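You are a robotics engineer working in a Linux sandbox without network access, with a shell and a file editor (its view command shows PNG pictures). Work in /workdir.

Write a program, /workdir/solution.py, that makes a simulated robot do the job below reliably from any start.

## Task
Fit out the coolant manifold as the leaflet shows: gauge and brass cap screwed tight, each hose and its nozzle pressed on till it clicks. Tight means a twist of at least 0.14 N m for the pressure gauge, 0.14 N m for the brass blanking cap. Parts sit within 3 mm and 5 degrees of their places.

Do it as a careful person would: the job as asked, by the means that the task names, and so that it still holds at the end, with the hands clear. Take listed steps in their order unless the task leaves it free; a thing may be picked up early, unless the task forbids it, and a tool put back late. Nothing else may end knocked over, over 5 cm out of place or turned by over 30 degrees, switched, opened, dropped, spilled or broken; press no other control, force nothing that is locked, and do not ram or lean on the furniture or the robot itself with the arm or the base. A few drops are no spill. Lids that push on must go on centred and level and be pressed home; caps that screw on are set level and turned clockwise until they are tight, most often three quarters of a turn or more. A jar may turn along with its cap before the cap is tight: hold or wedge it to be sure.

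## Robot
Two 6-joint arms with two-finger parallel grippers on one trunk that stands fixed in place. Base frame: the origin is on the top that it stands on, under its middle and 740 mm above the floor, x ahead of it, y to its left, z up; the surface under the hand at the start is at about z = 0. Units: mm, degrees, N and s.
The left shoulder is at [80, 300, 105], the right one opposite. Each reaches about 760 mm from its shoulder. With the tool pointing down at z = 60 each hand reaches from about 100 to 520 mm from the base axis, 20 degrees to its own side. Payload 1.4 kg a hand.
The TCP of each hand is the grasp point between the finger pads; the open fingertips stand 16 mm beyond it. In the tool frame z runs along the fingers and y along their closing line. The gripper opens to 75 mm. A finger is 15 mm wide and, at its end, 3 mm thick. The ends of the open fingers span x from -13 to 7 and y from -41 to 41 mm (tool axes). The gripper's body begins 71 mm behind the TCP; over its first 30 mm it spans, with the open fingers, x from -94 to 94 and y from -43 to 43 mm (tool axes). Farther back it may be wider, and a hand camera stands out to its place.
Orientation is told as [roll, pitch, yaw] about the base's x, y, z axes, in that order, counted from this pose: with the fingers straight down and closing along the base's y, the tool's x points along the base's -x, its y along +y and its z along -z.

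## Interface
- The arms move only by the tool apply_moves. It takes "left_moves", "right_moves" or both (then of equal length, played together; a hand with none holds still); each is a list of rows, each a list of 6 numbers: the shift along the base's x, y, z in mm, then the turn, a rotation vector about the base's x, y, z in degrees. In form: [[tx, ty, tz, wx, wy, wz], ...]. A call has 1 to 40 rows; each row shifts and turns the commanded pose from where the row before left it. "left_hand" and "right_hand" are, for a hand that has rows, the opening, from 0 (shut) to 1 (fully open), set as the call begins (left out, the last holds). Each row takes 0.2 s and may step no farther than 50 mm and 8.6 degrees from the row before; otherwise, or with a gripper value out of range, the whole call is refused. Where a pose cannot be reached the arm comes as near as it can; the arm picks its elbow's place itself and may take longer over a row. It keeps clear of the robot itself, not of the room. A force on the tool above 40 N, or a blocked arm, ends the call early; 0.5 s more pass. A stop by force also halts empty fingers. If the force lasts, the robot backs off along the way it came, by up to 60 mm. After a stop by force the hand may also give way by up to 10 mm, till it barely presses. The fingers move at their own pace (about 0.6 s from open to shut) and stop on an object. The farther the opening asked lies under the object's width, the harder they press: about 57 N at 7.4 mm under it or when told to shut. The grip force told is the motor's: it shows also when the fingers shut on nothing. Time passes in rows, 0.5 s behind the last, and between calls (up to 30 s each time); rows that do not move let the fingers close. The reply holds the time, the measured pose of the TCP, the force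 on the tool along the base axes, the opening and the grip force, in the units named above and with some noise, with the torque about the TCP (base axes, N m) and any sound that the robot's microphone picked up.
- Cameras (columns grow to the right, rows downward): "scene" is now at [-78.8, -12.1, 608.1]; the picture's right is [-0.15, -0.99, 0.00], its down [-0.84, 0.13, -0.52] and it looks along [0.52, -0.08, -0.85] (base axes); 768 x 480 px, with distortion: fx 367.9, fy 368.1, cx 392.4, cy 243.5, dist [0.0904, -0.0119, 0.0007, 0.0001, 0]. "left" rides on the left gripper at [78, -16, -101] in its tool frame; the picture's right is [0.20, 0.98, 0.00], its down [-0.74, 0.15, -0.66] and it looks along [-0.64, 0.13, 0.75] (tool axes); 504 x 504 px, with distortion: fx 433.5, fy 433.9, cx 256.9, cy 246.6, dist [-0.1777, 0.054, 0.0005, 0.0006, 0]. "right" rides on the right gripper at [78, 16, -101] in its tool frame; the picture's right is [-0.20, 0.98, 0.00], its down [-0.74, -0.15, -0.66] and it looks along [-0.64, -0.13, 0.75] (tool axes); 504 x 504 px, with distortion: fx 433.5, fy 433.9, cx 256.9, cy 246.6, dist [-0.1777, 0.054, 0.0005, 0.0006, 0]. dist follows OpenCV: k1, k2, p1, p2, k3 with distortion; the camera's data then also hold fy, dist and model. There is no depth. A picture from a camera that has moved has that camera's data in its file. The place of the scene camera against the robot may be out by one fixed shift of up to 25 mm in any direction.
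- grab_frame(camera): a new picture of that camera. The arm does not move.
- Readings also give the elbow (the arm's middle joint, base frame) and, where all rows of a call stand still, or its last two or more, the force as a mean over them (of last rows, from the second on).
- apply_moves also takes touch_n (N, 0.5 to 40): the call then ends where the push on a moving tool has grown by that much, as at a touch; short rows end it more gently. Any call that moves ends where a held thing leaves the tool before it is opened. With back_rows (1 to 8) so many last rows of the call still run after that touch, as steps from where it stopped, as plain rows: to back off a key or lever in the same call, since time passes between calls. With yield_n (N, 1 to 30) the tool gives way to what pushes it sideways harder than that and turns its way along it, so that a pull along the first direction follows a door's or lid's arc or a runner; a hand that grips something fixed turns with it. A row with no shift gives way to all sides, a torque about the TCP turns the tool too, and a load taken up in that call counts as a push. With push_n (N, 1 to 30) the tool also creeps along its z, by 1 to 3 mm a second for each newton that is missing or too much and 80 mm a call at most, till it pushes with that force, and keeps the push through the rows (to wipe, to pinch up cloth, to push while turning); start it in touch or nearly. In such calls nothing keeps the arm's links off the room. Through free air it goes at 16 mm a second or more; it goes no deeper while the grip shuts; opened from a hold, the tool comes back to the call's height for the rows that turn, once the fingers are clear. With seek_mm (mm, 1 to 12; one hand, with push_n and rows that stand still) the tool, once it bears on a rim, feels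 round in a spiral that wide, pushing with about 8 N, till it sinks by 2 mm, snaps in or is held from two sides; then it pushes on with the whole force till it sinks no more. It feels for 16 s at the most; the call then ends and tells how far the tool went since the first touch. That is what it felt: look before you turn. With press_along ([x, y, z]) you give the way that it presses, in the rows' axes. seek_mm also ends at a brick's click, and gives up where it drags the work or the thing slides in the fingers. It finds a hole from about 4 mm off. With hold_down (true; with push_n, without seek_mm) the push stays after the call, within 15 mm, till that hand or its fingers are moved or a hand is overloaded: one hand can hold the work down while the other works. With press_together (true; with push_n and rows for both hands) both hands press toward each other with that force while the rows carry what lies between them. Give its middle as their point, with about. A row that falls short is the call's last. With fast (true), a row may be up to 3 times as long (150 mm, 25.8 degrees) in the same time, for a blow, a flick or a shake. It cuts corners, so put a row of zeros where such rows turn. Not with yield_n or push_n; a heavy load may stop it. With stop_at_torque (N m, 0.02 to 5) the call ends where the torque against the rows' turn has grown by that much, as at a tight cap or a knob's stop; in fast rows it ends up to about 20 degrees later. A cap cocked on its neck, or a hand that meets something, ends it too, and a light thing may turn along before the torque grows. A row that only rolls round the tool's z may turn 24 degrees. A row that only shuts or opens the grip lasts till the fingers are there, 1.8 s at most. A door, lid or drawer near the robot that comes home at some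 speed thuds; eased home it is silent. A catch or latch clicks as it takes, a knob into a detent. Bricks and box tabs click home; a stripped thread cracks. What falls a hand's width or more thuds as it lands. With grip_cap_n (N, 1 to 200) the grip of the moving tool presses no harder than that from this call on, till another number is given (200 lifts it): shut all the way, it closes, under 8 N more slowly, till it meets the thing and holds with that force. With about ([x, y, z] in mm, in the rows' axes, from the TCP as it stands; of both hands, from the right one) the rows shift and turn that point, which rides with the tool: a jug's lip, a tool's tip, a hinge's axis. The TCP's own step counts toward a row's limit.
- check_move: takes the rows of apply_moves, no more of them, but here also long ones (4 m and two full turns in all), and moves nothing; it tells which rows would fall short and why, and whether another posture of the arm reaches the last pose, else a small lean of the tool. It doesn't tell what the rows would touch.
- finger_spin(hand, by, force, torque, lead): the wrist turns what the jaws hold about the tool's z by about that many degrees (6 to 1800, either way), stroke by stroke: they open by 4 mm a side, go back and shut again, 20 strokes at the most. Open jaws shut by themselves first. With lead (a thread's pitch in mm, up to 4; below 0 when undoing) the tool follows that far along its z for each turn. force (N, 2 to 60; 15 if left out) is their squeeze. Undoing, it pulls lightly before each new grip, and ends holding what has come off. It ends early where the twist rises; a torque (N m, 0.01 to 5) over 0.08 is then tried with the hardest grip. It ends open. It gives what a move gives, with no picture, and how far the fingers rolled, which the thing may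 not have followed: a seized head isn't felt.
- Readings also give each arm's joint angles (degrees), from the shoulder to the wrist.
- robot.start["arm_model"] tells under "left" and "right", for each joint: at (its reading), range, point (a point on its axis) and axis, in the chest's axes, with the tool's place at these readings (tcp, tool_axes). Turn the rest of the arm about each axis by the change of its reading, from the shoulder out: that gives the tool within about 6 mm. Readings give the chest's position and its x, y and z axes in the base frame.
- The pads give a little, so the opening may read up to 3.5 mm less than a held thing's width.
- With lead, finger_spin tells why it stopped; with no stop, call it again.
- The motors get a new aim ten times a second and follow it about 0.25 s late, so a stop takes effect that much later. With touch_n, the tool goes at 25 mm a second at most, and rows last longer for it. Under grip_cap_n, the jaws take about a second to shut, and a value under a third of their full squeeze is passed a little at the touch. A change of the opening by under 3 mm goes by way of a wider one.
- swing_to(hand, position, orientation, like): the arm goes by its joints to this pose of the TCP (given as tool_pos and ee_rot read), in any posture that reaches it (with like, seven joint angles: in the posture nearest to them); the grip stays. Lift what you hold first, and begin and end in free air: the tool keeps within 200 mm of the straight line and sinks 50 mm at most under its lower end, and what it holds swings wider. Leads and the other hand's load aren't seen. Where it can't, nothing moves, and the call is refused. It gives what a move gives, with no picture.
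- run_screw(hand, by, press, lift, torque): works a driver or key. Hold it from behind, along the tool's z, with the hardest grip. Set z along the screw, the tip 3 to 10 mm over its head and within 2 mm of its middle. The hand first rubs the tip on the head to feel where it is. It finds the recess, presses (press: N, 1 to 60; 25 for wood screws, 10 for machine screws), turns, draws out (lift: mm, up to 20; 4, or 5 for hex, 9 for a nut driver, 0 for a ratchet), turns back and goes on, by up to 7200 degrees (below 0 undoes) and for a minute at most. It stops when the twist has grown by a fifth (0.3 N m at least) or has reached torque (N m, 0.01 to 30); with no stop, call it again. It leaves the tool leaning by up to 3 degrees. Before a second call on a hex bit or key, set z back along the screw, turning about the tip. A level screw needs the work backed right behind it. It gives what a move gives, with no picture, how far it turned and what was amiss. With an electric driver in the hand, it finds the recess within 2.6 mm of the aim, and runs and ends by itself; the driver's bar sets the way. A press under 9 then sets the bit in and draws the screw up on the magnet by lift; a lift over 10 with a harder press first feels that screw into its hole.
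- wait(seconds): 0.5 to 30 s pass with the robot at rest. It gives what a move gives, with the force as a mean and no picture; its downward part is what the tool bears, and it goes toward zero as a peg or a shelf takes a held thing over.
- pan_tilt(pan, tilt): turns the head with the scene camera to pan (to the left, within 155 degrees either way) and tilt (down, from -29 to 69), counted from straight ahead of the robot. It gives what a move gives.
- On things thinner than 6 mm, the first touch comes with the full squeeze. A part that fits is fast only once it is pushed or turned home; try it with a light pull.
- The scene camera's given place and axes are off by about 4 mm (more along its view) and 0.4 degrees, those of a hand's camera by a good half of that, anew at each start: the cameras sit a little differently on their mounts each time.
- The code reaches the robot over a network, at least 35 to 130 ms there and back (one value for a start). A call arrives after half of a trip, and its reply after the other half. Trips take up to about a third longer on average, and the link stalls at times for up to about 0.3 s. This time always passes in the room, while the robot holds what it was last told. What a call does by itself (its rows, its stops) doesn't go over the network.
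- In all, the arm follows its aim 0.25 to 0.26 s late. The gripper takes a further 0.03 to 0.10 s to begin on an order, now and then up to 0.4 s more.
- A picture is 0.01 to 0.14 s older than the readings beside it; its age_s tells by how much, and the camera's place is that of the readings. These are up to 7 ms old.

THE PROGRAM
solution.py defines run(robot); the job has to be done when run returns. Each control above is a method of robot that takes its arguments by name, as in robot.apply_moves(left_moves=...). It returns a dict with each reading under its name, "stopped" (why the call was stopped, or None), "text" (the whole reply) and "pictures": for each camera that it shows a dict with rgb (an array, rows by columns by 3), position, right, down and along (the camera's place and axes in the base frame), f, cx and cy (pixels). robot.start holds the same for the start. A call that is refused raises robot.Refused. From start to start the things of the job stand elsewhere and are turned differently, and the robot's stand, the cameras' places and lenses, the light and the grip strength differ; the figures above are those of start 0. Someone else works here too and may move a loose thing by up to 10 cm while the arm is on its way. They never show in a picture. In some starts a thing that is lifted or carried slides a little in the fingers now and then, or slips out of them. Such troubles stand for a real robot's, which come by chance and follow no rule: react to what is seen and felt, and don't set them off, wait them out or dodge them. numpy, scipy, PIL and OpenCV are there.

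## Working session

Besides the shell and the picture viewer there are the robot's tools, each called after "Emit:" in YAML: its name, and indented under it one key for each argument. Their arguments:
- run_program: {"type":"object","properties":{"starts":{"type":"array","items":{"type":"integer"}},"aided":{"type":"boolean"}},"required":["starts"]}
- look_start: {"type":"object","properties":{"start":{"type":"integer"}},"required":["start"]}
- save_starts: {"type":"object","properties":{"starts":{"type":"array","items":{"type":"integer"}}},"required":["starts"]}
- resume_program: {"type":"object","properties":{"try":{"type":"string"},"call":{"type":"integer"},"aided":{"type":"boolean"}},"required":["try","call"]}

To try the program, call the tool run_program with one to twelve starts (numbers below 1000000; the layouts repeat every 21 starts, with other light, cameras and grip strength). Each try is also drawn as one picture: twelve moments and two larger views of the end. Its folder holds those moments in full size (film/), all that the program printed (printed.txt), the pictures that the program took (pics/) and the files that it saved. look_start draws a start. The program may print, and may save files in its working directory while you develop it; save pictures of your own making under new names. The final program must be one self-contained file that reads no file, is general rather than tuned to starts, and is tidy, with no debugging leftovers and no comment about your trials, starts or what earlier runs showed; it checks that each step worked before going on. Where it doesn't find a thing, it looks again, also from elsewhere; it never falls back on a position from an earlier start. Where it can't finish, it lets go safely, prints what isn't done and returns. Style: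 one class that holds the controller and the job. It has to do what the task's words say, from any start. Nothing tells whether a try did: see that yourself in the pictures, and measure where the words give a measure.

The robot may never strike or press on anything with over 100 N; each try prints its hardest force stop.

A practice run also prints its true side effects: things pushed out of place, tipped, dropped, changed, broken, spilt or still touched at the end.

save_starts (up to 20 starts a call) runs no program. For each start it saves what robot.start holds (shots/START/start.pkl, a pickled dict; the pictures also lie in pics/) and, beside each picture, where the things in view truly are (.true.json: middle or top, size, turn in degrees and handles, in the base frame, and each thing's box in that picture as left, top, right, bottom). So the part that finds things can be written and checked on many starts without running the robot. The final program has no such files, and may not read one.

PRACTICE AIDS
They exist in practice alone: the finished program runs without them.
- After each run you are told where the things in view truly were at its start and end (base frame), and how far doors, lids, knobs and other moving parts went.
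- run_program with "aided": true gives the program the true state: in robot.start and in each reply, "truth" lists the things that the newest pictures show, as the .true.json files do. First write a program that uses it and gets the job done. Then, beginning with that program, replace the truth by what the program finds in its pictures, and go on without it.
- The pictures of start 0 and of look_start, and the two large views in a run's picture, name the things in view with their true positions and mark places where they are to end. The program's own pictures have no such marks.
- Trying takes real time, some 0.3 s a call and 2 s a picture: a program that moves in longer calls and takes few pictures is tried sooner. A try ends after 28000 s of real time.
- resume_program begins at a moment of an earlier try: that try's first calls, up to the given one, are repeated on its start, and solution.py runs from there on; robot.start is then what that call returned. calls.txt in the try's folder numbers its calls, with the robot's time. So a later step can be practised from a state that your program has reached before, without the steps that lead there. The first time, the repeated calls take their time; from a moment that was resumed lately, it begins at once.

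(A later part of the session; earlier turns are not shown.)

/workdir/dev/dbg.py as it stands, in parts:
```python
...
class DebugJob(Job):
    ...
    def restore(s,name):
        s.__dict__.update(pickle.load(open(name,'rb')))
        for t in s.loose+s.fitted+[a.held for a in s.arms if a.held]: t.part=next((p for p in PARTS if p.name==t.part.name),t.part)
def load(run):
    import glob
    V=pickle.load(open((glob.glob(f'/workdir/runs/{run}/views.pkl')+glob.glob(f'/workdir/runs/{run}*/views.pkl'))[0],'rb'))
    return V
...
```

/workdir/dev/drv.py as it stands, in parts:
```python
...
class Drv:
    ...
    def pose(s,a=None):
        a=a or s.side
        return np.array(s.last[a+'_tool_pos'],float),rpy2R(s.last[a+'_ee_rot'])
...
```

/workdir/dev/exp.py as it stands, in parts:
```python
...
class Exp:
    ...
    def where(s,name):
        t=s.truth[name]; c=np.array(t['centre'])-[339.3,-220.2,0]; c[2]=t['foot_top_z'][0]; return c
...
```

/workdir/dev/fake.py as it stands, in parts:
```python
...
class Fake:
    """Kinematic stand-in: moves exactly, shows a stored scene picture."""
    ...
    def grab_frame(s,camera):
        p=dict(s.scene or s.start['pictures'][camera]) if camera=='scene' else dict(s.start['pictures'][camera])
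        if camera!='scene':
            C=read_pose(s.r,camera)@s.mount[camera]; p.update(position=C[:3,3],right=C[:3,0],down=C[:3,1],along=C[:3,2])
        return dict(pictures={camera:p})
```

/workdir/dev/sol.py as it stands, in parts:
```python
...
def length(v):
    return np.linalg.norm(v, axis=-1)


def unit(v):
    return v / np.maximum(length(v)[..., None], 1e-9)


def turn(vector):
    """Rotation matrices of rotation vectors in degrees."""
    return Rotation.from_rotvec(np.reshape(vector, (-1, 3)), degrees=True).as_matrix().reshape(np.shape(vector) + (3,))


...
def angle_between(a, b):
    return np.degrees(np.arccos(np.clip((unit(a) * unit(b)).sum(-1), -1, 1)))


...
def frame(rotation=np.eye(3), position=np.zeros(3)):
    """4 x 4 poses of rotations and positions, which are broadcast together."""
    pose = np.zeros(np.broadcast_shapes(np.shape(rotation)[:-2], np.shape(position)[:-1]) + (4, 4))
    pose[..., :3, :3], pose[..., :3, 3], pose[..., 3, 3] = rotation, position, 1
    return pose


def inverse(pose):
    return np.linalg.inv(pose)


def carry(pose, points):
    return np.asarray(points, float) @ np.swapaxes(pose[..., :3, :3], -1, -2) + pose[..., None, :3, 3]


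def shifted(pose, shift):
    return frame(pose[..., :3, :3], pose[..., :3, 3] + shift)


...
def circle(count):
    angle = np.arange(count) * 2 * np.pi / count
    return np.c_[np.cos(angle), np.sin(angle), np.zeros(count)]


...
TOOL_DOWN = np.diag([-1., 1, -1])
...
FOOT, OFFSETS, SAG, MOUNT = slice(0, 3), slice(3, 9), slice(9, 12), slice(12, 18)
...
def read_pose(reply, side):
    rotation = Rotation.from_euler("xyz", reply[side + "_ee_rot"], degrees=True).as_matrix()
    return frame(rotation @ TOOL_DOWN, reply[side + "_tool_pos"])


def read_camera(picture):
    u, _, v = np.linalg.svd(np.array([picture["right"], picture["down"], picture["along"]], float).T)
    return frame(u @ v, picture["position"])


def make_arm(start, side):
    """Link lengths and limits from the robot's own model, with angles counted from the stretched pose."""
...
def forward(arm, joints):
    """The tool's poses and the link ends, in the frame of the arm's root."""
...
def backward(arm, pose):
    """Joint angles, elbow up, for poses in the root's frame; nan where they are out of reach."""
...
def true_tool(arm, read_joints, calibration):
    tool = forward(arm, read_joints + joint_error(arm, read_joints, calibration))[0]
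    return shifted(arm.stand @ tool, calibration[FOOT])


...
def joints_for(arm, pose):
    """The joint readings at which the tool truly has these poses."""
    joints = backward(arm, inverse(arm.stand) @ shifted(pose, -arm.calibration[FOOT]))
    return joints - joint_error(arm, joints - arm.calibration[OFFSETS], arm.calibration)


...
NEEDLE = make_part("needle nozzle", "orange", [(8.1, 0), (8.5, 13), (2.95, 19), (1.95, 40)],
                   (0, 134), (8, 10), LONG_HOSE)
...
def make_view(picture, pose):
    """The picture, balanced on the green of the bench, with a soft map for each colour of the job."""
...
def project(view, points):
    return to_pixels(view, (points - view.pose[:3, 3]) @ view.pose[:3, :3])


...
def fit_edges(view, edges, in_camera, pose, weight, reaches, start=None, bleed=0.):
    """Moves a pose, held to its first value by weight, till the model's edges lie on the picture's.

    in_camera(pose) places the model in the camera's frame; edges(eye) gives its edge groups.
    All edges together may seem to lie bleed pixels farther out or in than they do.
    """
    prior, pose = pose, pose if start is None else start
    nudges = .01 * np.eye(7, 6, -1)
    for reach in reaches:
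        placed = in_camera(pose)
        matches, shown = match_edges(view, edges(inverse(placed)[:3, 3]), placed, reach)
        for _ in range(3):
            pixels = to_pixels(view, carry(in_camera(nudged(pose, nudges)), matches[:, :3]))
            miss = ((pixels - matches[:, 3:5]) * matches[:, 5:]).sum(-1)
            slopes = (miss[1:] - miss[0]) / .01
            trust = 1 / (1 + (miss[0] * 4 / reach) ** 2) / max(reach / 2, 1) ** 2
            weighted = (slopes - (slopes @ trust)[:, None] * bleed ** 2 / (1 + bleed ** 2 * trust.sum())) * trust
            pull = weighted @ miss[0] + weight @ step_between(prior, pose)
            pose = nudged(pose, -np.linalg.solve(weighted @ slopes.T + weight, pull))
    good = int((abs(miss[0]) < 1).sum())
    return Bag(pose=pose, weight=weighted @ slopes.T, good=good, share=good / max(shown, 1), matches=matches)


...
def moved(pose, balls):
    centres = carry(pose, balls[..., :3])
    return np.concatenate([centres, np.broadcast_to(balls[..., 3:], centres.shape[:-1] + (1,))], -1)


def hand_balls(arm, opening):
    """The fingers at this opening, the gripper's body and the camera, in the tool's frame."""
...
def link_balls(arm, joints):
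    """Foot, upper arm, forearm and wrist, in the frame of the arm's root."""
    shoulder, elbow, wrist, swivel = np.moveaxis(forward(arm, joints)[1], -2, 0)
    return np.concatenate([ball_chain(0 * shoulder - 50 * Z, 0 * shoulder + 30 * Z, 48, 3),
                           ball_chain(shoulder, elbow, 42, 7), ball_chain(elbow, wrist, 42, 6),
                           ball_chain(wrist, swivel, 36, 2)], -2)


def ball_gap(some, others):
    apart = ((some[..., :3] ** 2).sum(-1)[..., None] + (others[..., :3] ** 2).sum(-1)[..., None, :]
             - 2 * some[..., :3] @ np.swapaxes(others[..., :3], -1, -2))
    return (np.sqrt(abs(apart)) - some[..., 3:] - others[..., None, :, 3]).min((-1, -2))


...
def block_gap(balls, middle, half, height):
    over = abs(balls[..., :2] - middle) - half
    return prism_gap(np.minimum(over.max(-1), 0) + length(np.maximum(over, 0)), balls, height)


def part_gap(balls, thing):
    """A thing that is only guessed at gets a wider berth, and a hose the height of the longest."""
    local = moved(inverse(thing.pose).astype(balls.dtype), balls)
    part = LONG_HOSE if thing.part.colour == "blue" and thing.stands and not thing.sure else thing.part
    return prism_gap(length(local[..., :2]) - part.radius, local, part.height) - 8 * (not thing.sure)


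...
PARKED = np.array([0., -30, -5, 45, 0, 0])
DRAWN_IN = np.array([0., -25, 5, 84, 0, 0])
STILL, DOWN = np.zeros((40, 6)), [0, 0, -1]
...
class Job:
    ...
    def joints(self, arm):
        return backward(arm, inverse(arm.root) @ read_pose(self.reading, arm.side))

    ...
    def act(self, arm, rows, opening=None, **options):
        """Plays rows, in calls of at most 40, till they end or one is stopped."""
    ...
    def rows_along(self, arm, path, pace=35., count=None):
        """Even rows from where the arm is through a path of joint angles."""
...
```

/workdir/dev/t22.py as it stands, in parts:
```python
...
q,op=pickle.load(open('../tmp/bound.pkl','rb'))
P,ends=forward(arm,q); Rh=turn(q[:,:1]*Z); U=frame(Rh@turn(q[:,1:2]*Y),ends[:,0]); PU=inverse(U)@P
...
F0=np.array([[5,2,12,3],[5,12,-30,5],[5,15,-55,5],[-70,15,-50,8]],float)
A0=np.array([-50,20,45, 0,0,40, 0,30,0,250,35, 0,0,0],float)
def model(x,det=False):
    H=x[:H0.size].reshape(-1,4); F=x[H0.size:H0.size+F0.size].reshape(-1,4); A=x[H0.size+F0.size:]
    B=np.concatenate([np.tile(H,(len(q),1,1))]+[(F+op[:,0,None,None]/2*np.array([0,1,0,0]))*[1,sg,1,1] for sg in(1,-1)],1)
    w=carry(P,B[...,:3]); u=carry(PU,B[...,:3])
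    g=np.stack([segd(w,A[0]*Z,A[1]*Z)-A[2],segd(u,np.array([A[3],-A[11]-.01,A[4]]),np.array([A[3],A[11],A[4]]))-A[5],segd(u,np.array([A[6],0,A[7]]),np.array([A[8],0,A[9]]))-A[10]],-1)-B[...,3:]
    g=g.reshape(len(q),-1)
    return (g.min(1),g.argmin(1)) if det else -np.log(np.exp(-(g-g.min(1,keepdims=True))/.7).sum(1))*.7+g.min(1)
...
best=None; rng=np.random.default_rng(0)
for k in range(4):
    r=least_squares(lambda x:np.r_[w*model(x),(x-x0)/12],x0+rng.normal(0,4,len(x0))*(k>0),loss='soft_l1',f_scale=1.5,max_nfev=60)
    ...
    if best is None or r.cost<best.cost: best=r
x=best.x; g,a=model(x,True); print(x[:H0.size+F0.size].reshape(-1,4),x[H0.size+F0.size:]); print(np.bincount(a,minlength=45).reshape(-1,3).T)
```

```bash
cd /workdir/dev; cat >> t22.py <<'E'
t=P[:,:3,3]
for i in np.argsort(-g)[:400:10]: print('%.0f'%g[i],op[i],q[i].round(),(t[i]+[0,0,64]).round(), 'cam',carry(P[i],[[78,15,-100]])[0].round()+[0,0,64])
E
sed -i 's/range(4):/range(1):/' t22.py; python3 t22.py | tail -40
```

```text
57 [35.  5.  5.] [-108.   20.   39.   69.   18.   21.] [  27. -127.   20.] cam [  32. -144.  146.]
45 [35.  5.  8.] [-101.    7.   47.   61.   15.   29.] [  40. -124.   15.] cam [  65. -120.  140.]
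41 [35.   2.9  4. ] [-92.  10.  41.  74.  15.  21.] [  55. -104.   48.] cam [  69. -110.  175.]
38 [35.  23.3  9. ] [-93. -13.  51.  57.   4.  37.] [  30. -136.   24.] cam [ 84. -95. 132.]
36 [75.  23.3 10. ] [-82. -10.  45.  64.  10.  27.] [  66. -123.   48.] cam [ 91. -75. 164.]
35 [35.  23.3 26. ] [-72. -14.  55.  62. -39. 101.] [ -26. -151.   20.] cam [ 100. -148.   43.]
32 [75.  23.3 23. ] [-49.   1.  43.  68. -20. -40.] [  20. -152.   49.] cam [   3. -135.  174.]
30 [35.  23.3 13. ] [ -83.  -24.   56.   63.   27. -101.] [  53. -133.   24.] cam [ -61. -151.   78.]
29 [35.  5.  5.] [-49.   6.  45.  66. -15. -30.] [  24. -128.   29.] cam [  11. -112.  155.]
28 [35.  23.3 10. ] [ 83. -21.  54.  57.   1. -51.] [ 49. 131.  27.] cam [ 93.  64. 126.]
27 [35.   2.9  5. ] [ 85.  22.  40.  70. -11. -25.] [60. 98. 13.] cam [ 60. 109. 140.]
25 [35.   2.9  5. ] [-20.  16.  42.  75. -16. -28.] [ 63. -92.  42.] cam [ 78. -92. 169.]
25 [10.   2.9  4. ] [-97.  15.  32.  78.   2.   3.] [  -7. -123.   50.] cam [   9. -121.  176.]
24 [35.   2.9  5. ] [-77.  -8.  50.  61.   7.  20.] [  59. -102.   25.] cam [ 78. -54. 142.]
23 [35.  23.3 11. ] [-96. -26.  56.  61.   3.  73.] [  39. -135.   36.] cam [ 112. -136.  141.]
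22 [35.  23.3 22. ] [-52. -29.  70.  50.  24.  81.] [151. -19.  13.] cam [179.  -2. 136.]
21 [75.   2.9  3. ] [-67.  -9.  48.  62.   6.  16.] [ 74. -99.  34.] cam [ 78. -43. 149.]
20 [35.  23.3  8. ] [-91. -30.  53.  66. -18.  86.] [ -10. -138.   47.] cam [  95. -148.  119.]
20 [35.   2.9  5. ] [-87.  25.  33.  76.  -3.  -1.] [  -4. -112.   26.] cam [  16. -125.  151.]
19 [35.  5.  4.] [-51. -23.  58.  57.  -1. -56.] [  46. -121.   20.] cam [ -30. -111.  122.]
18 [35.  23.3  7. ] [-102.  -31.   53.   68.   23.  -91.] [  -3. -137.   49.] cam [-109. -100.  110.]
17 [35.   2.9  6. ] [27. -5. 55. 60. 15. 31.] [48. 98. 18.] cam [ 20. 111. 142.]
16 [35.  5.  9.] [-98. -24.  53.  65.   5.  62.] [  37. -125.   45.] cam [ 105. -117.  152.]
16 [35.  23.3 11. ] [-84. -28.  60.  60.  15.  71.] [  94. -105.   37.] cam [143. -91. 154.]
15 [75.   2.9  3. ] [-56.  -5.  45.  67.   2.  12.] [ 76. -86.  40.] cam [ 76. -36. 158.]
14 [35.   2.9  5. ] [-84.   9.  50.  70.  23.  26.] [ 90. -62.  40.] cam [ 97. -80. 166.]
13 [35.  23.3  6. ] [-59. -56.  73.  44. -43.  52.] [  -8. -159.   30.] cam [ 72. -59.  35.]
12 [35.   2.9  5. ] [ 65. -24.  61.  58.  -8. -59.] [99. 69. 17.] cam [121.  10. 128.]
11 [35.  23.3 23. ] [-65. -51.  68.  44. -13.  37.] [  55. -143.   25.] cam [ 89. -30.  74.]
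10 [35.   2.9  5. ] [-77.  -9.  51.  59.   3.  16.] [  47. -108.   20.] cam [ 66. -53. 133.]
9 [35.  5.  5.] [ 24.  12.  47.  61. -23. -17.] [128. -25.  13.] cam [ 95.  -6. 135.]
9 [35.   2.9  4. ] [-84.  -9.  53.  68.  22.  42.] [ 97. -71.  50.] cam [118. -70. 176.]
8 [35.   2.9  5. ] [-27. -17.  53.  67. -14. -46.] [  52. -105.   45.] cam [   8. -106.  165.]
7 [35.   2.9  3. ] [-92. -16.  48.  64.   1.  12.] [   7. -120.   45.] cam [ 39. -59. 152.]
6 [75.  23.3 19. ] [-97. -25.  61.  65.  41.  74.] [ 129. -114.   84.] cam [ 120. -130.  211.]
6 [35.  23.3 12. ] [ 46. -11.  45.  62.  -3. -19.] [115.  84.  44.] cam [ 71.  32. 152.]
5 [75.  23.3  8. ] [ 50. -30.  54.  65.   1. -83.] [116.  74.  46.] cam [159.   5. 145.]
5 [10.   2.9  3. ] [-56. -34.  63.  59. -22.  86.] [  48. -111.   13.] cam [144. -55.  75.]
5 [75.  23.3  3. ] [ 43. -28.  60.  61. -27.  97.] [118.  61.  18.] cam [ 61. 162.  72.]
4 [35.   2.9  5. ] [-58.   5.  42.  74.   6.   3.] [ 66. -67.  46.] cam [ 66. -51. 172.]
```

```bash
cd /workdir/dev; python3 - <<'E'
s=open('t22.py').read()
s=s.replace("A0=np.array([-50,20,45, 0,0,40, 0,30,0,250,35, 0,0,0],float)","A0=np.array([-50,20,45, 0,0,40, 0,30,0,250,35, 0, 0,0,-55,25,90,8,15],float)")
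s=s.replace("np.array([A[8],0,A[9]]))-A[10]],-1)","np.array([A[8],0,A[9]]))-A[10],length(np.maximum(abs(w-A[12:15])-A[15:18],0))-A[18]],-1)").replace("minlength=45).reshape(-1,3)","minlength=60).reshape(-1,4)").replace('range(1):','range(3):').replace('[:400:10]','[:40:4]')
open('t22.py','w').write(s)
E
python3 t22.py
```

```text
1827.6360796446932 [-8.3 -4.8 -1.5  0.4  2.2  6.  10.4]
1951.9798505210902 [-8.9 -4.7 -1.5  0.3  2.4  7.  10.7]
1762.9769197788717 [-8.  -4.6 -1.3  0.4  2.1  5.8  9.6]
[[  83.8   19.4 -122.9   16.6]
 [  62.2   14.2 -116.2   15.6]
 [ -12.9   29.7  -82.4    9.3]
 [ -12.3  -29.1  -78.9   16.8]
 [ -73.    32.6  -85.9   14.7]
 [ -87.5  -35.5  -80.3    9.2]
 [ -22.2    4.6 -113.1   24.1]
 [   6.1    4.9    4.7   -0.4]
 [  -7.1    1.2  -37.1   17.9]
 [  -0.7   16.9  -63.4   10.1]
 [ -54.7   10.   -64.2   17.6]] [-44.5  20.2  42.4   0.1  -0.8  47.5   9.1  33.8 -27.6 247.4  40.9  -0.   -3.9   2.8 -43.7  11.2  78.7  26.4  33.5]
[[  0   0   0   0   1   0   0   1   0   0   0   3   0   0   0]
 [ 30  27  35 101  41  15   3  10  18  97  28  11  16 102  39]
 [204   9   0   0   0   0   0   0   0   2   1   0   0   0   0]
 [ 17   1   0   2  19  17   0  56  69  10  27  80  94  14  33]]
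17 [75.  23.3 22. ] [-64.  -3.  55.  56.  29.  74.] [163. -65.  26.] cam [195. -86. 148.]
13 [35.  5.  6.] [  42.  -23.   58.   65.   21. -110.] [ 82. 101.  15.] cam [172.  35.  78.]
11 [35.  23.3 10. ] [-109.  -31.   54.   68.    2.   90.] [   5. -140.   54.] cam [  71. -179.  156.]
10 [35.  23.3 11. ] [  9. -31.  65.  60.  23.  78.] [ 79. 117.  32.] cam [ 82. 152. 155.]
9 [35.  23.3 17. ] [-93. -28.  57.  62.   5.  89.] [  50. -138.   37.] cam [ 118. -159.  143.]
9 [35.  23.3 22. ] [ 58. -21.  62.  53. -18. -75.] [143.  52.  19.] cam [159.  11. 138.]
8 [35.  5.  6.] [ 68. -32.  55.  66.   9. -86.] [ 64. 113.  41.] cam [141.  59. 128.]
8 [75.  23.3 12. ] [ 45. -27.  59.  57.   3. -85.] [123.  71.  17.] cam [164.  -2. 113.]
8 [35.  23.3 18. ] [ 86. -29.  57.  62.  -3. -90.] [ 64. 133.  37.] cam [134. 112. 141.]
7 [35.  23.3 26. ] [-96. -27.  57.  63.  -4. 114.] [  12. -153.   29.] cam [  78. -209.  123.]
```

```bash
cd /workdir/dev; cat > t23.py <<'E'
from dbg import *
from scipy.optimize import least_squares
s=pickle.load(open('../shots/2/start.pkl','rb')); arm=make_arm(s,'right')
q,op=pickle.load(open('../tmp/bound.pkl','rb'))
P,ends=forward(arm,q); Rh=turn(q[:,:1]*Z); U=frame(Rh@turn(q[:,1:2]*Y),ends[:,0]); PU=inverse(U)@P
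def segd(p,a,b):
    t=np.clip(((p-a)@(b-a))/((b-a)@(b-a)),0,1); return length(p-a-t[...,None]*(b-a))
HB={o:hand_balls(arm,o) for o in(10,35,75)}; B0=np.array([HB[o] for o in op[:,0]]); n=B0.shape[1]; print(n, B0[0,-6:])
cls=np.r_[np.zeros(n-33),np.ones(24),[2]*3,[3]*5,4].astype(int)
def run(x0,free,names):
  def model(y,det=False):
    x=x0.copy(); x[free]=y
    B=B0.copy(); B[...,3]+=x[:5][cls]; B[:,-1,:3]+=x[5:8]; A=x[8:]
    w=carry(P,B[...,:3]); u=carry(PU,B[...,:3])
    g=np.stack([length(u)-A[0],segd(u,np.array([A[1],0,30]),np.array([A[2],0,264]))-A[3],length(np.maximum(abs(w-[A[4],0,-64])-A[5:8],0))-A[8]],-1)-B[...,3:]
    g=g.reshape(len(q),-1)
    return (g.min(1),g.argmin(1),x) if det else g.min(1)
  w=np.where(op[:,1]<4,1,.4)
  r=least_squares(lambda y:np.r_[w*model(y),(y-x0[free])/12],x0[free],loss='soft_l1',f_scale=1.5,max_nfev=40)
  g,a,x=model(r.x,True); print(r.cost,np.percentile(g[op[:,1]<4],[1,5,25,50,75,95,99]),x[:5],x[5:8],x[8:]); print(np.array([[((cls[a//3]==c)&(a%3==k)).sum() for c in range(5)] for k in range(3)]))
x0=np.array([0,0,0,0,0, 0,0,0, 48,5,-20,40, 0,15,80,45,30.])
run(x0,np.arange(8,17),0); run(x0,np.arange(5,17),0); run(x0,np.arange(1,17),0)
E
time python3 t23.py
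```

```text
103 [[ -10.     0.  -118.    13. ]
 [  14.     4.3 -119.    13. ]
 [  38.     8.5 -120.    13. ]
 [  62.1   12.8 -121.    13. ]
 [  86.1   17.  -122.    13. ]
 [  86.1   17.  -108.9   22. ]]
3134.824889315892 [-14.   -8.3  -2.8  -0.2   2.1   4.7   6.6] [0. 0. 0. 0. 0.] [0. 0. 0.] [ 50.6  -5.4 -68.3  43.3   4.8  10.6  84.4  46.2  24.2]
[[175 299  19  15 134]
 [  0   0   0   0 130]
 [413  20   0   0  28]]
2634.486361466148 [-13.4  -7.   -2.7  -0.2   1.6   4.4   6. ] [0. 0. 0. 0. 0.] [ -9.5   2.1 -19. ] [ 51.   21.7 -28.2  32.2  -2.4  16.7  82.6  47.5  25.7]
[[172 307  19  18  56]
 [  2   0   0  87 115]
 [423  21   0   2  11]]
2458.968578622024 [-13.2  -7.2  -2.5  -0.2   1.5   4.    6.3] [  0.    2.7  -0.7  -1.  -13.7] [-9.7  8.8 -0.2] [ 49.2  14.3 -36.5  39.9  -2.5  16.   81.7  47.8  26.7]
[[129 355  12  30  28]
 [  2   2   0 132  75]
 [414  39   0  12   3]]
real	0m16.964s
user	0m19.669s
sys	0m3.937s
```

```bash
cd /workdir/dev; cat >> dbg.py <<'E'

def offline(run,state):
    """A job as it stood at a state of a run, both arms parked, on a kinematic stand-in."""
    from fake import Fake
    k=int(run.split('start')[1])%21; j=DebugJob(Fake(k)); j.log=j.spy.log=lambda *a:print(*a)
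    for a in j.arms:
        T=a.root@forward(a,PARKED)[0]; j.spy.r.r[a.side+'_tool_pos']=T[:3,3]; j.spy.r.r[a.side+'_ee_rot']=Rotation.from_matrix(T[:3,:3]@TOOL_DOWN).as_euler('xyz',degrees=True)
    j.reading=j.spy.r.r; j.restore(f'/workdir/runs/{run}/{state}.pkl'); j.state=lambda n:None; return j
E
cat > t24.py <<'E'
from dbg import *
j=offline('025_start4','st567'); V=load('025_start4'); a=j.main; nd=[t for t in j.fitted if t.part is NEEDLE][0]
q=V[101]['q']; T=true_tool(a,q,a.calibration); T2=frame(T[:3,:3],[-158.5,-47.5,51]); print(T[:3,3])
for t in (T,T2):
    L=moved(shifted(a.stand,a.calibration[FOOT]),link_balls(a,joints_for(a,t))); print(np.array([part_gap(L[i:i+1],nd) for i in range(len(L))])); print(L[-4:])
V=load('025_start1'); import glob; print(sorted(int(f.split('/st')[-1][:-4]) for f in glob.glob('../runs/025_start1/st*.pkl')))
j=offline('025_start1','st455'); a=j.main
for q in np.linspace(V[226]['q'],V[227]['q'],7):
    L=moved(shifted(a.stand,a.calibration[FOOT]),link_balls(a,q)); print(q,np.array([part_gap(L[i:i+1],nd) for i in range(12,len(L))]))
E
python3 t24.py
```

```text
[-164.6  -37.3   81.1]
[226.8 211.6 201.9 186.8 196.3 208.3 225.5 248.5 275.9 306.7 306.7 259.7 214.  170.5 130.7  97.7 103.7  63.1]
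[[-112.4  -12.5  311.4   42. ]
 [ -68.6    9.8  299.8   42. ]
 [ -68.6    9.8  299.8   36. ]
 [ -90.3   -1.2  229.9   36. ]]
[226.8 211.6 201.9 186.6 194.5 204.9 220.8 242.8 269.4 299.6 299.6 250.6 202.2 154.8 109.3  68.1  74.1  45.1]
[[-106.   -20.5  288.    42. ]
 [ -62.7   -2.1  269.8   42. ]
 [ -62.7   -2.1  269.8   36. ]
 [ -84.6  -11.4  199.8   36. ]]
[21, 149, 241, 274, 315, 352, 386, 419, 455, 457, 560, 562, 635, 637, 719, 727, 807, 809, 882, 884, 957, 959, 1045, 1053, 1135, 1137, 1226, 1228, 1320, 1322, 1401]
[-7.5 -2.2 40.1 78.  -4.5 17.5] [195.6 156.6 123.3  99.8 105.8  84.1]
[ 7.2 -5.  40.1 74.9 -5.7 18.7] [197.1 151.7 109.3  73.2  79.2  45.8]
[21.9 -7.8 40.1 71.7 -6.9 19.9] [206.4 160.4 117.1  79.3  85.3  42.1]
[ 36.6 -10.6  40.1  68.6  -8.1  21. ] [220.6 179.  141.7 111.6 117.6  75.6]
[ 51.3 -13.5  40.2  65.5  -9.3  22.2] [236.6 202.6 174.8 155.7 161.7 124.1]
[ 66.1 -16.3  40.2  62.3 -10.5  23.4] [251.7 227.1 210.1 202.  208.  175.6]
[ 80.8 -19.1  40.2  59.2 -11.7  24.6] [264.1 249.8 243.5 245.7 251.7 225.5]
```

```bash
cd /workdir/dev; cat > t25.py <<'E'
from dbg import *
ims=[]
for k,side in((0,'right'),(11,'left'),(5,'right')):
    s=pickle.load(open(f'../shots/{k}/start.pkl','rb')); p=s['pictures']['scene']; v=make_view(p,read_camera(p)); a=make_arm(s,side)
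    T=read_pose(s,side); q=backward(a,inverse(a.root)@T); B=np.vstack([moved(a.root,link_balls(a,q)),moved(T,hand_balls(a,75))[-9:]])
    c=project(v,carry(a.root,forward(a,q)[1][3:]))[0]; K=3; A=np.array([[K,0,300-K*c[0]],[0,K,350-K*c[1]]]); im=cv2.warpAffine((255*(p['rgb'][...,::-1]/255.)**.6).astype(np.uint8),A,(600,700),flags=cv2.INTER_CUBIC)
    for b in B[8:]:
        d=unit(b[:3]-v.pose[:3,3]); u=unit(np.cross(d,X)); r=project(v,b[:3]+b[3]*circle(24)[:,:2]@np.array([u,np.cross(d,u)]))@A[:,:2].T+A[:,2]
        cv2.polylines(im,[r.astype(np.int32)],True,(0,255,255),1)
    ims.append(im)
cv2.imwrite('../tmp/m.png',np.hstack(ims))
E
python3 t25.py
```

```text
(no output)
```

View /workdir/tmp/m.png

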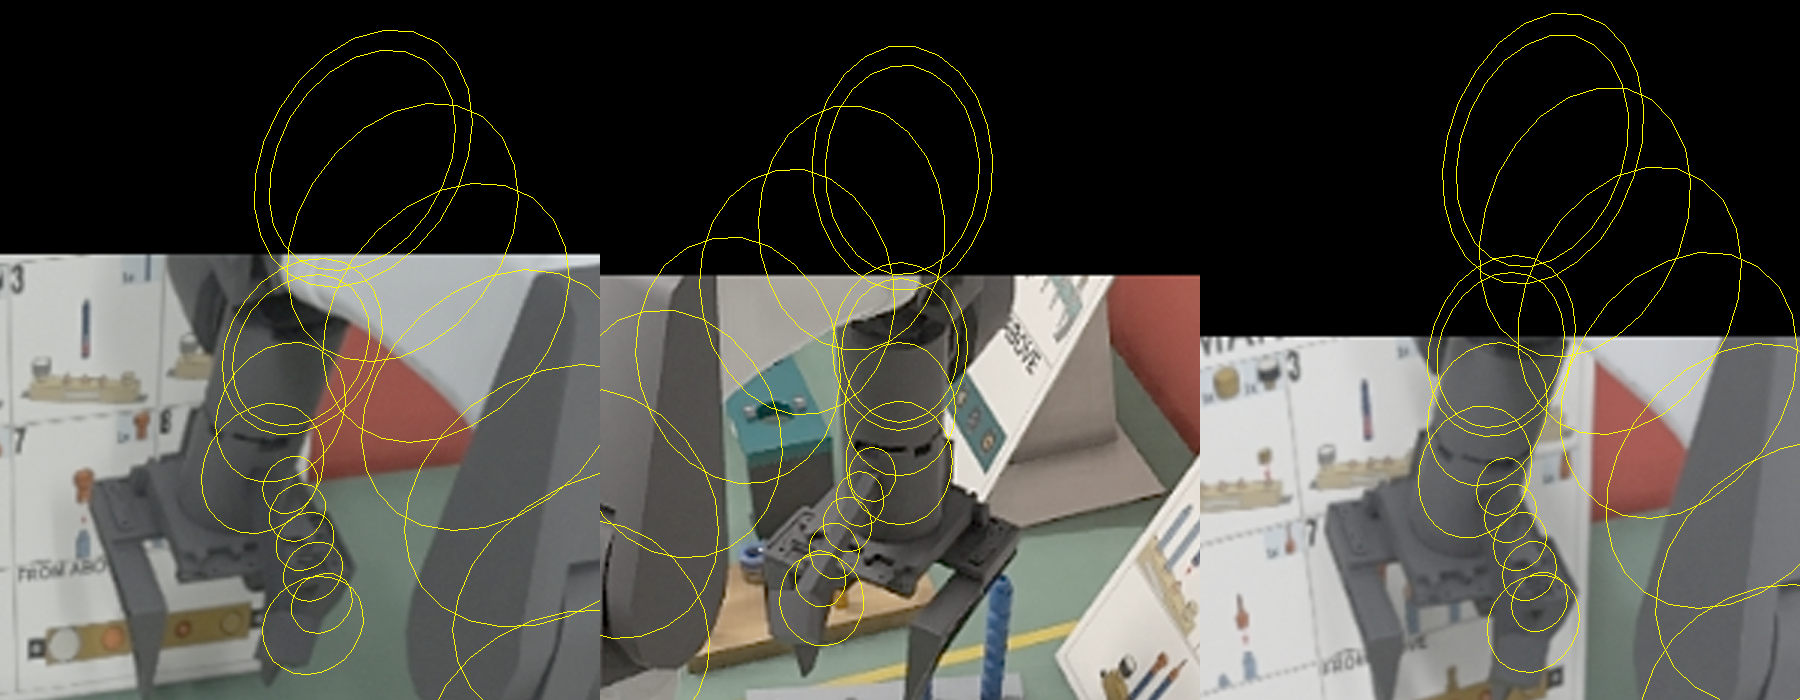

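```bash
cd /workdir; cat > solution.py <<'E'
import sys; sys.path.insert(0,'/workdir/dev')
from dbg import *
def run(robot):
    j=Job(robot); L,R=j.arms; out=[]
    for a in j.arms:
        j.act(a,j.rows_along(a,[DRAWN_IN+j.joints(a)*[1,0,0,0,0,0],PARKED]),opening=75)
    j.act(L,np.vstack([j.rows_along(L,[[-45,-15,0,15,-45,0]]),STILL[:3]]))
    for q in ([0,-15,10,80,0,0],[0,-15,10,80,0,110],[0,-15,10,80,50,0],[0,-15,10,20,0,0],[60,-15,10,80,0,0],[-60,-15,10,80,0,0]):
        j.act(R,np.vstack([j.rows_along(R,[q]),STILL[:3]])); j.reading=robot.pan_tilt(pan=-40,tilt=35)
        out.append((j.joints(R),robot.grab_frame(camera='left')['pictures']['left'],robot.grab_frame(camera='scene')['pictures']['scene']))
    pickle.dump(out,open('wrist.pkl','wb'))
E
cd dev; python3 - <<'E'
from dbg import *
s=pickle.load(open('../shots/0/start.pkl','rb')); a=make_arm(s,'left'); b=make_arm(s,'right')
for q in ([-45,-15,0,15,-45,0],[-45,-15,0,15,-45,30],[-45,-15,20,0,-45,0],[-45,-15,20,10,-45,0]):
    C=a.root@forward(a,np.array(q,float))[0]@a.mount; print(q,C[:3,3],C[:3,2]*100)
print(carry(b.root,forward(b,np.array([0,-15,10,80,0,0.]))[1]))
E
```

```text
[-45, -15, 0, 15, -45, 0] [218.9  59.1 358.6] [ 13.3 -75.5  64.2]
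[-45, -15, 0, 15, -45, 30] [282.5  59.1 367.2] [-20.6 -75.5  62.3]
[-45, -15, 20, 0, -45, 0] [231.   47.  266.5] [ 17.1 -79.3  58.5]
[-45, -15, 20, 10, -45, 0] [213.7  64.3 251.4] [ 23.5 -85.7  45.8]
[[  80.1 -300.1  105.1]
 [  11.7 -300.1  360.1]
 [ 250.6 -300.1  441.2]
 [ 269.8 -300.1  369.8]]
```

```bash
cd /workdir/dev; python3 - <<'E'
from dbg import *
s=pickle.load(open('../shots/0/start.pkl','rb')); a=make_arm(s,'left')
q=np.random.default_rng(0).uniform([-70,-30,-40,-30,-80,-110],[0,40,40,85,80,110],(200000,6)); T=a.root@forward(a,q)[0]; C=T@a.mount
c=length(C[:,:3,3]-[260,20,340])/10+angle_between(C[:,:3,:3]@unit(np.array([0,.15,1.])),-Y)
for i in np.argsort(c)[:4]: print(q[i].round(),C[i,:3,3],C[i,:3,2]*100,C[i,:3,1]*100,T[i,:3,3])
E
```

```text
[-64.  -3.  -1.  48.   1.  50.] [263.1  82.4 284.6] [  5.8 -98.7 -14.9] [-45.5 -15.9  87.6] [272.  -43.4 260.8]
[-70.  11. -22.  50.   6.  40.] [246.3   9.7 304.5] [ 11.7 -99.2  -4.3] [-41.9  -8.9  90.4] [ 262.7 -117.2  294.3]
[-70.   8. -30.  56.   8.  56.] [265.8  32.3 372.7] [ -1.4 -99.7  -7.2] [-63.4  -4.7  77.2] [266.6 -95.3 359.3]
[-57.   8. -31.  65.  -2.  57.] [308.4  90.9 362.6] [  6.5 -98.6 -15.4] [-51.2 -16.5  84.3] [318.5 -34.8 338.4]
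```

```bash
cd /workdir; sed -i 's/\[\[-45,-15,0,15,-45,0\]\]/[[-68,0,-25,55,5,55]]/' solution.py
```

```text
(no output)
```

Emit:
run_program:
  starts: [0]
  aided: true

```text
start 0: the program ran to its end; ended at 41 s after 27 calls; force stops 0; side effects: none; picture: runs/027_start0/film.png
truly, at the start (base frame, mm): pressure gauge middle [188.0, -225.0, 17.0], turned 12.0 degrees; brass blanking cap middle [420.0, -483.0, 8.0], turned -177.0 degrees; long coolant hose middle [432.0, 16.0, 63.0], turned -67.0 degrees; medium coolant hose middle [383.0, -5.0, 49.0], turned -67.0 degrees; short coolant hose middle [399.0, -161.0, 25.0], turned 22.0 degrees; needle nozzle middle [420.0, -353.0, 20.0], turned 165.0 degrees; shower nozzle middle [306.0, -199.0, 16.0], turned 20.0 degrees; wide nozzle middle [198.0, -289.0, 14.0], turned 86.0 degrees; yellow collet middle [419.0, 182.0, 23.0], turned -90.0 degrees; blue collet middle [363.0, 182.0, 23.0], turned -90.0 degrees; blue collet middle [307.0, 182.0, 23.0], turned -90.0 degrees; knurled collet nut middle [255.0, 289.0, 11.0], turned -90.0 degrees; nozzle peg board middle [340.0, -425.0, 9.0], turned -90.0 degrees; ball stylus middle [419.0, 128.0, 47.0], turned -90.0 degrees; spot drill middle [363.0, 128.0, 43.0], turned -90.0 degrees; collet block middle [335.0, 155.0, 9.0], turned -90.0 degrees
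truly, at the end (base frame, mm): pressure gauge middle [188.0, -225.0, 17.0], turned 12.0 degrees; brass blanking cap middle [420.0, -483.0, 8.0], turned -177.0 degrees; long coolant hose middle [432.0, 16.0, 63.0], turned -67.0 degrees; medium coolant hose middle [383.0, -5.0, 49.0], turned -67.0 degrees; short coolant hose middle [399.0, -161.0, 25.0], turned 22.0 degrees; needle nozzle middle [420.0, -353.0, 20.0], turned 165.0 degrees; shower nozzle middle [306.0, -199.0, 16.0], turned 20.0 degrees; wide nozzle middle [198.0, -289.0, 14.0], turned 86.0 degrees; nozzle peg board middle [340.0, -425.0, 9.0], turned -90.0 degrees; hose peg board middle [358.0, -15.0, 9.0], turned -67.0 degrees; ball stylus middle [419.0, 128.0, 47.0], turned -90.0 degrees; collet block middle [335.0, 155.0, 9.0], turned -90.0 degrees
```

```bash
cd /workdir/dev; cat > t25.py <<'E'
from dbg import *
ims=[]; s=pickle.load(open(f'../shots/0/start.pkl','rb')); a=make_arm(s,'right')
D=pickle.load(open('../runs/027_start0/wrist.pkl','rb'))
for i,w in ((0,1),(1,1),(2,1),(3,1),(4,2),(0,2)):
    q=D[i][0]; p=D[i][w]; v=make_view(p,read_camera(p)); T=a.root@forward(a,q)[0]
    B=np.vstack([moved(a.root,link_balls(a,q)),moved(T,hand_balls(a,75))[-9:]])
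    c=project(v,carry(a.root,forward(a,q)[1][3:]))[0]; K=1.3*(-1 if w==1 else 1.3); A=np.array([[K,0,270-K*c[0]],[0,K,270-K*c[1]]]); im=cv2.warpAffine((255*(p['rgb'][...,::-1]/255.)**.6).astype(np.uint8),A,(540,540),flags=cv2.INTER_CUBIC)
    for b in B[8:]:
        d=unit(b[:3]-v.pose[:3,3]); u=unit(np.cross(d,X)); r=project(v,b[:3]+b[3]*circle(24)[:,:2]@np.array([u,np.cross(d,u)]))@A[:,:2].T+A[:,2]
        cv2.polylines(im,[r.astype(np.int32)],True,(0,255,255),1)
    ims.append(im)
cv2.imwrite('../tmp/m.png',np.vstack([np.hstack(ims[:3]),np.hstack(ims[3:])]))
E
python3 t25.py
```

```text
(no output)
```

View /workdir/tmp/m.png

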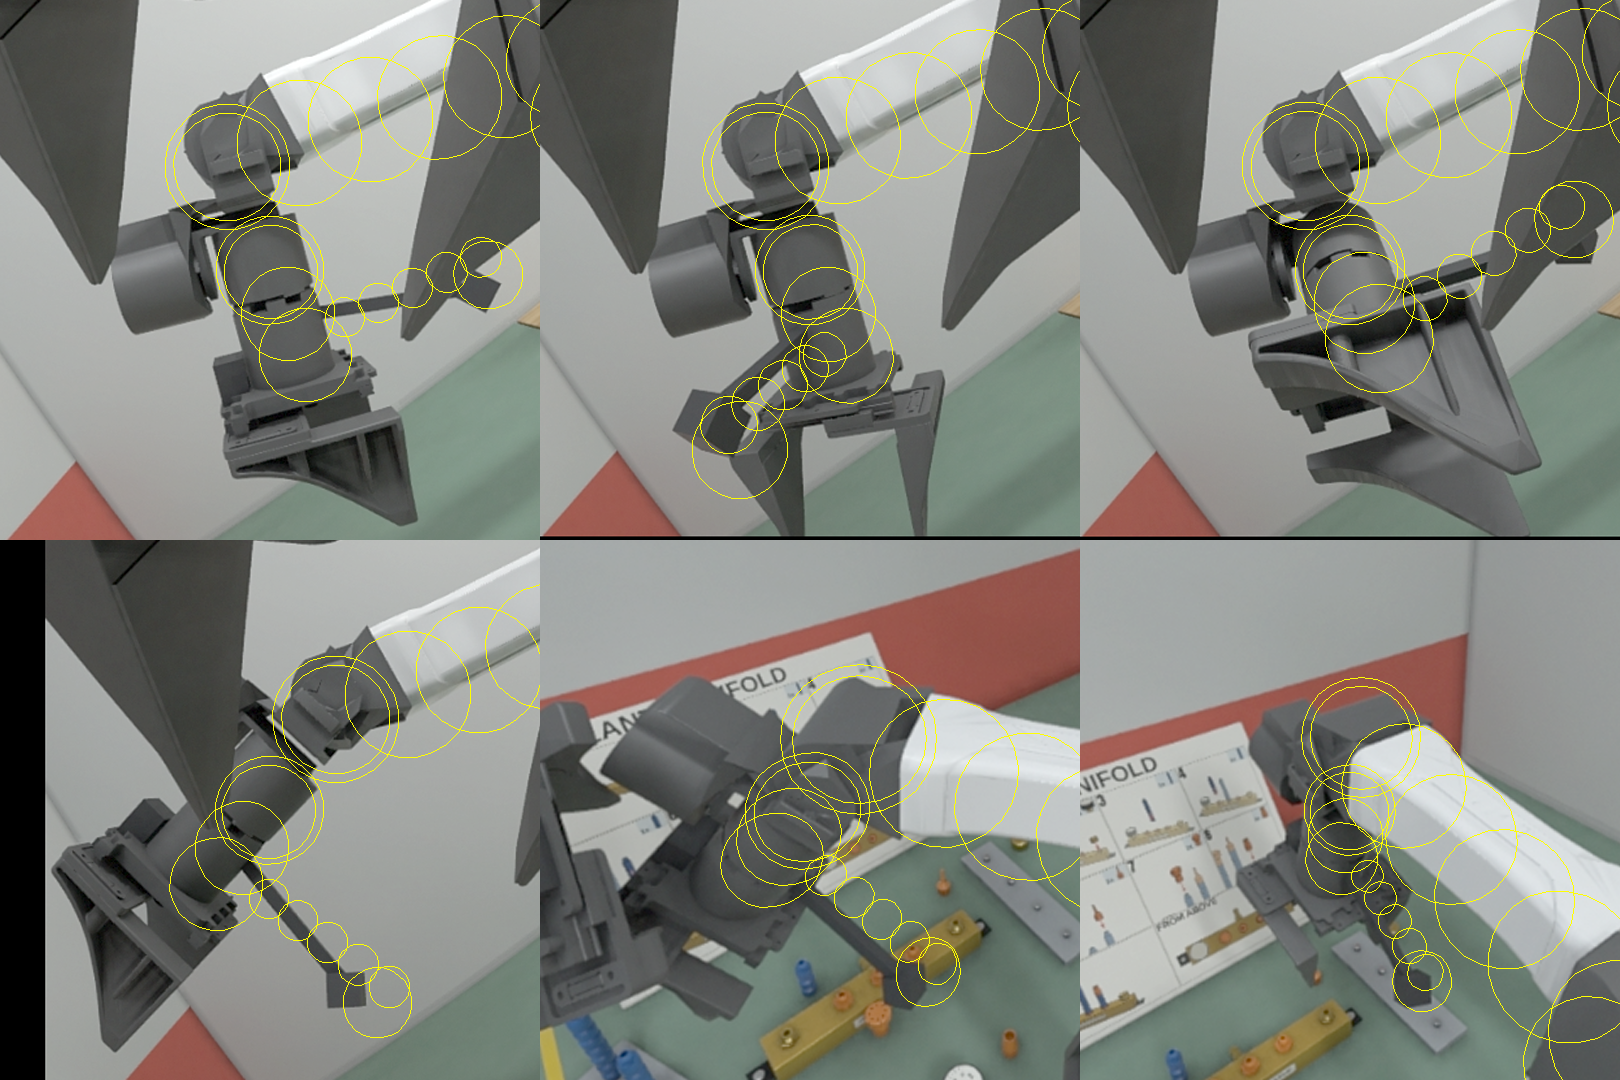

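```bash
cd /workdir; grep -h -B9 "AXIS wide" runs/025_start3/log.txt runs/025_start4/log.txt runs/025_start6/log.txt | grep -A3 "AXIS shower" | grep -v "AXIS shower" | cut -c1-120; grep -B14 "AXIS wide" runs/025_start4/log.txt | grep view; cd dev; python3 vw.py 025_start4 110 111 112 113 114 115
```

```text
   axisfit 21 0.91 [ 0.1 -0.5  0.1] [-2.3  4.1]
   axisfit 35 0.95 [ 0.9 -0.4  1.2] [-5.   1.9]
AXIS wide nozzle [ 5.4 -1.7] ('true', [340.0, -262.0, 92.0], 1, -43.0)
--
   axisfit 41 0.93 [ 1.  -0.6  1.4] [-5.4  2. ]
   axisfit 42 0.88 [ 0.3 -0.5  1.3] [-1.9  1.8]
AXIS wide nozzle [ 1.3 -1.4] ('true', [340.0, -262.0, 93.0], 1, -42.0)
--
   axisfit 40 0.95 [ 0.4 -0.7  0.8] [-1.5  1.4]
   axisfit 33 0.97 [0.3 0.1 0.5] [-0.9 -0.1]
AXIS wide nozzle [-2.5  1.6] ('true', [340.0, -262.0, 93.0], 1, -42.0)
--
   axisfit 31 0.97 [-1.  -0.5 -1.1] [ 6.4 -0.9]
   axisfit 29 1.00 [0.8 0.1 0.6] [-6.4 -1.5]
AXIS wide nozzle [ 5.2 -0.9] ('true', [290.0, -262.0, 92.0], 0, 25.0)
--
   axisfit 36 1.00 [ 0.7 -0.2  0.8] [-5.6 -0.6]
   axisfit 22 0.88 [-0.4 -0.3  0.2] [-0.7 -1.7]
AXIS wide nozzle [-1.5 -0.9] ('true', [290.0, -262.0, 92.0], 2, 24.0)
--
   axisfit 33 1.00 [-0.1 -0.6 -0. ] [0.4 0.9]
   axisfit 22 0.92 [-0.7 -0.9  0.4] [-2.4  2.8]
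AXIS wide nozzle [-0.2  0.9] ('true', [290.0, -262.0, 92.0], 2, 24.0)
--
   axisfit 48 0.91 [0.5 0.  0. ] [-0.8  1. ]
   axisfit 19 0.95 [-0.  -0.6  0.1] [-2.1  4.8]
AXIS wide nozzle [-0.1  1.1] ('true', [340.0, -262.0, 92.0], 0, 1.0)
```

View /workdir/tmp/m.png

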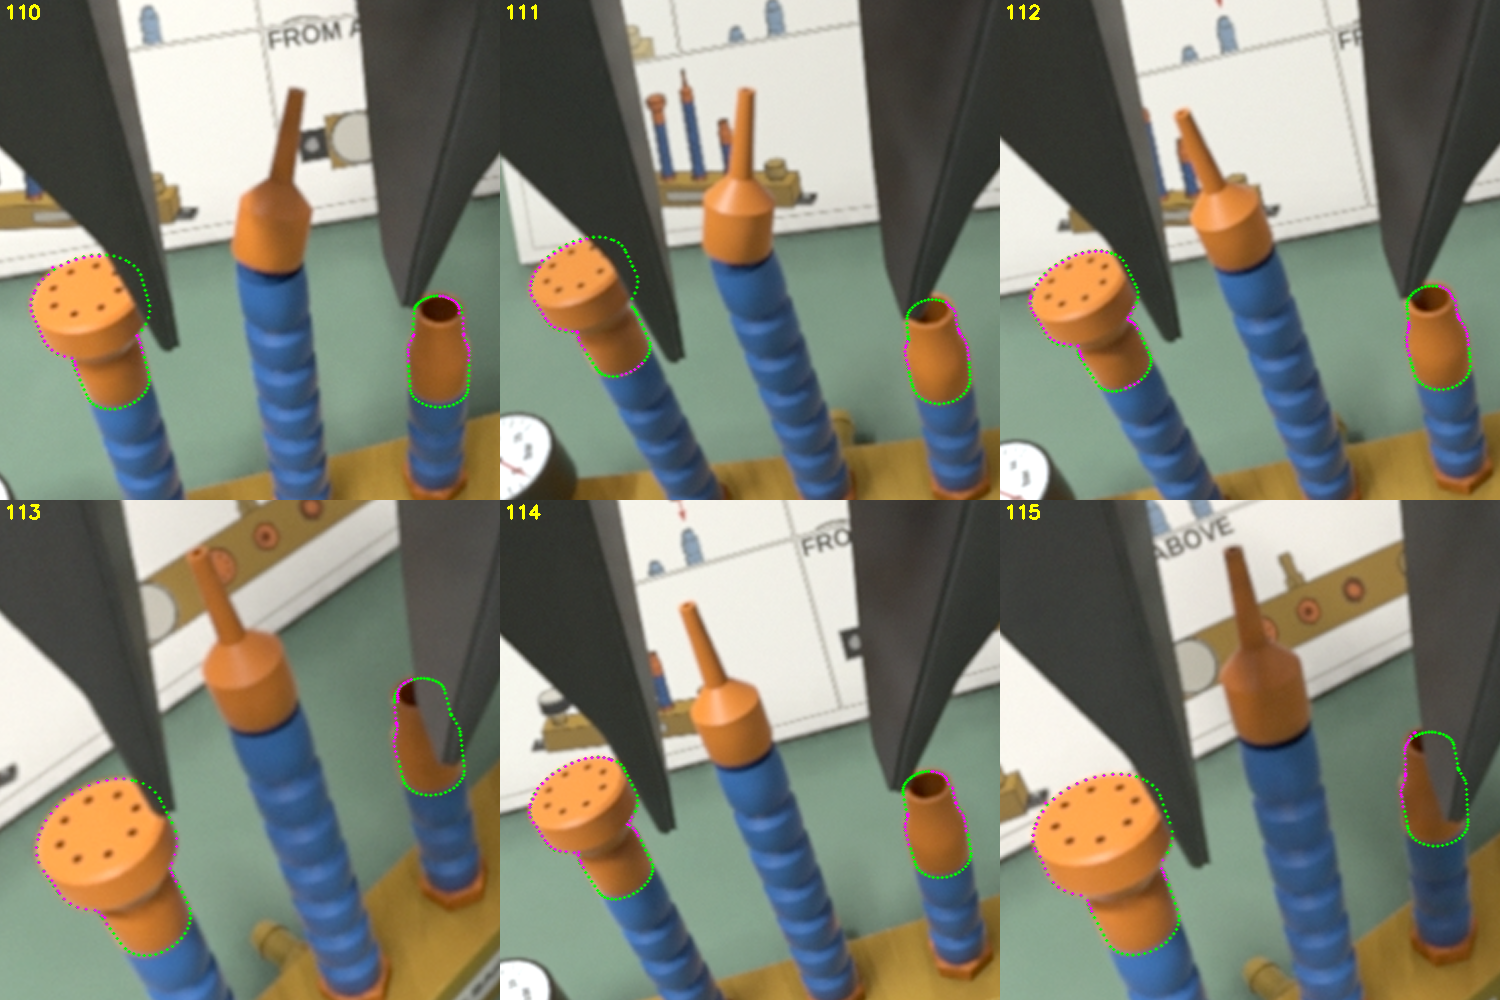

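```bash
cd /workdir/dev; cat > t23.py <<'E'
from dbg import *
from scipy.optimize import least_squares
s=pickle.load(open('../shots/2/start.pkl','rb')); arm=make_arm(s,'right')
q,op=pickle.load(open('../tmp/bound.pkl','rb'))
P,ends=forward(arm,q)
HB={o:hand_balls(arm,o) for o in(10,35,75)}; B0=np.array([HB[o] for o in op[:,0]]); w=np.where(op[:,1]<4,1,.4)
for name,B in(('all',B0),('nolens',B0[:,:-1]),('half',B0[:,:-1][:,::-2])):
  H=moved(P,B)
  def model(x):
    L=link_balls(arm,q)[:,3:10].copy(); L[...,3]=np.r_[x[0],np.linspace(x[1],x[2],6)]
    return np.minimum(ball_gap(H,L),block_gap(H+[0,0,64,0],(0,0),x[3:5],x[5])-x[6])
  x0=np.array([51,35,20,12,84,46,24.])
  r=least_squares(lambda y:np.r_[w*model(y),(y-x0)/12],x0,loss='soft_l1',f_scale=1.5,max_nfev=40); print(name,r.cost,np.percentile(model(r.x)[op[:,1]<4],[1,5,25,50,75,95,99]),r.x)
E
time python3 t23.py
```

```text
all 3159.75187170779 [-14.   -8.2  -2.8  -0.2   2.1   5.    6.6] [50.6 35.9 -9.3 16.8 85.3 46.5 22.7]
nolens 2735.7202177192694 [-13.5  -7.7  -3.1  -0.3   1.7   4.5   6.2] [51.2 51.7  4.7 14.2 82.6 48.1 25.8]
half 4685.239288201459 [-14.5  -8.1  -3.6  -0.6   2.8  13.9  16.6] [52.9 51.7  4.1 13.6 80.5 49.2 28.2]
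real	0m6.337s
user	0m5.773s
sys	0m0.640s
```

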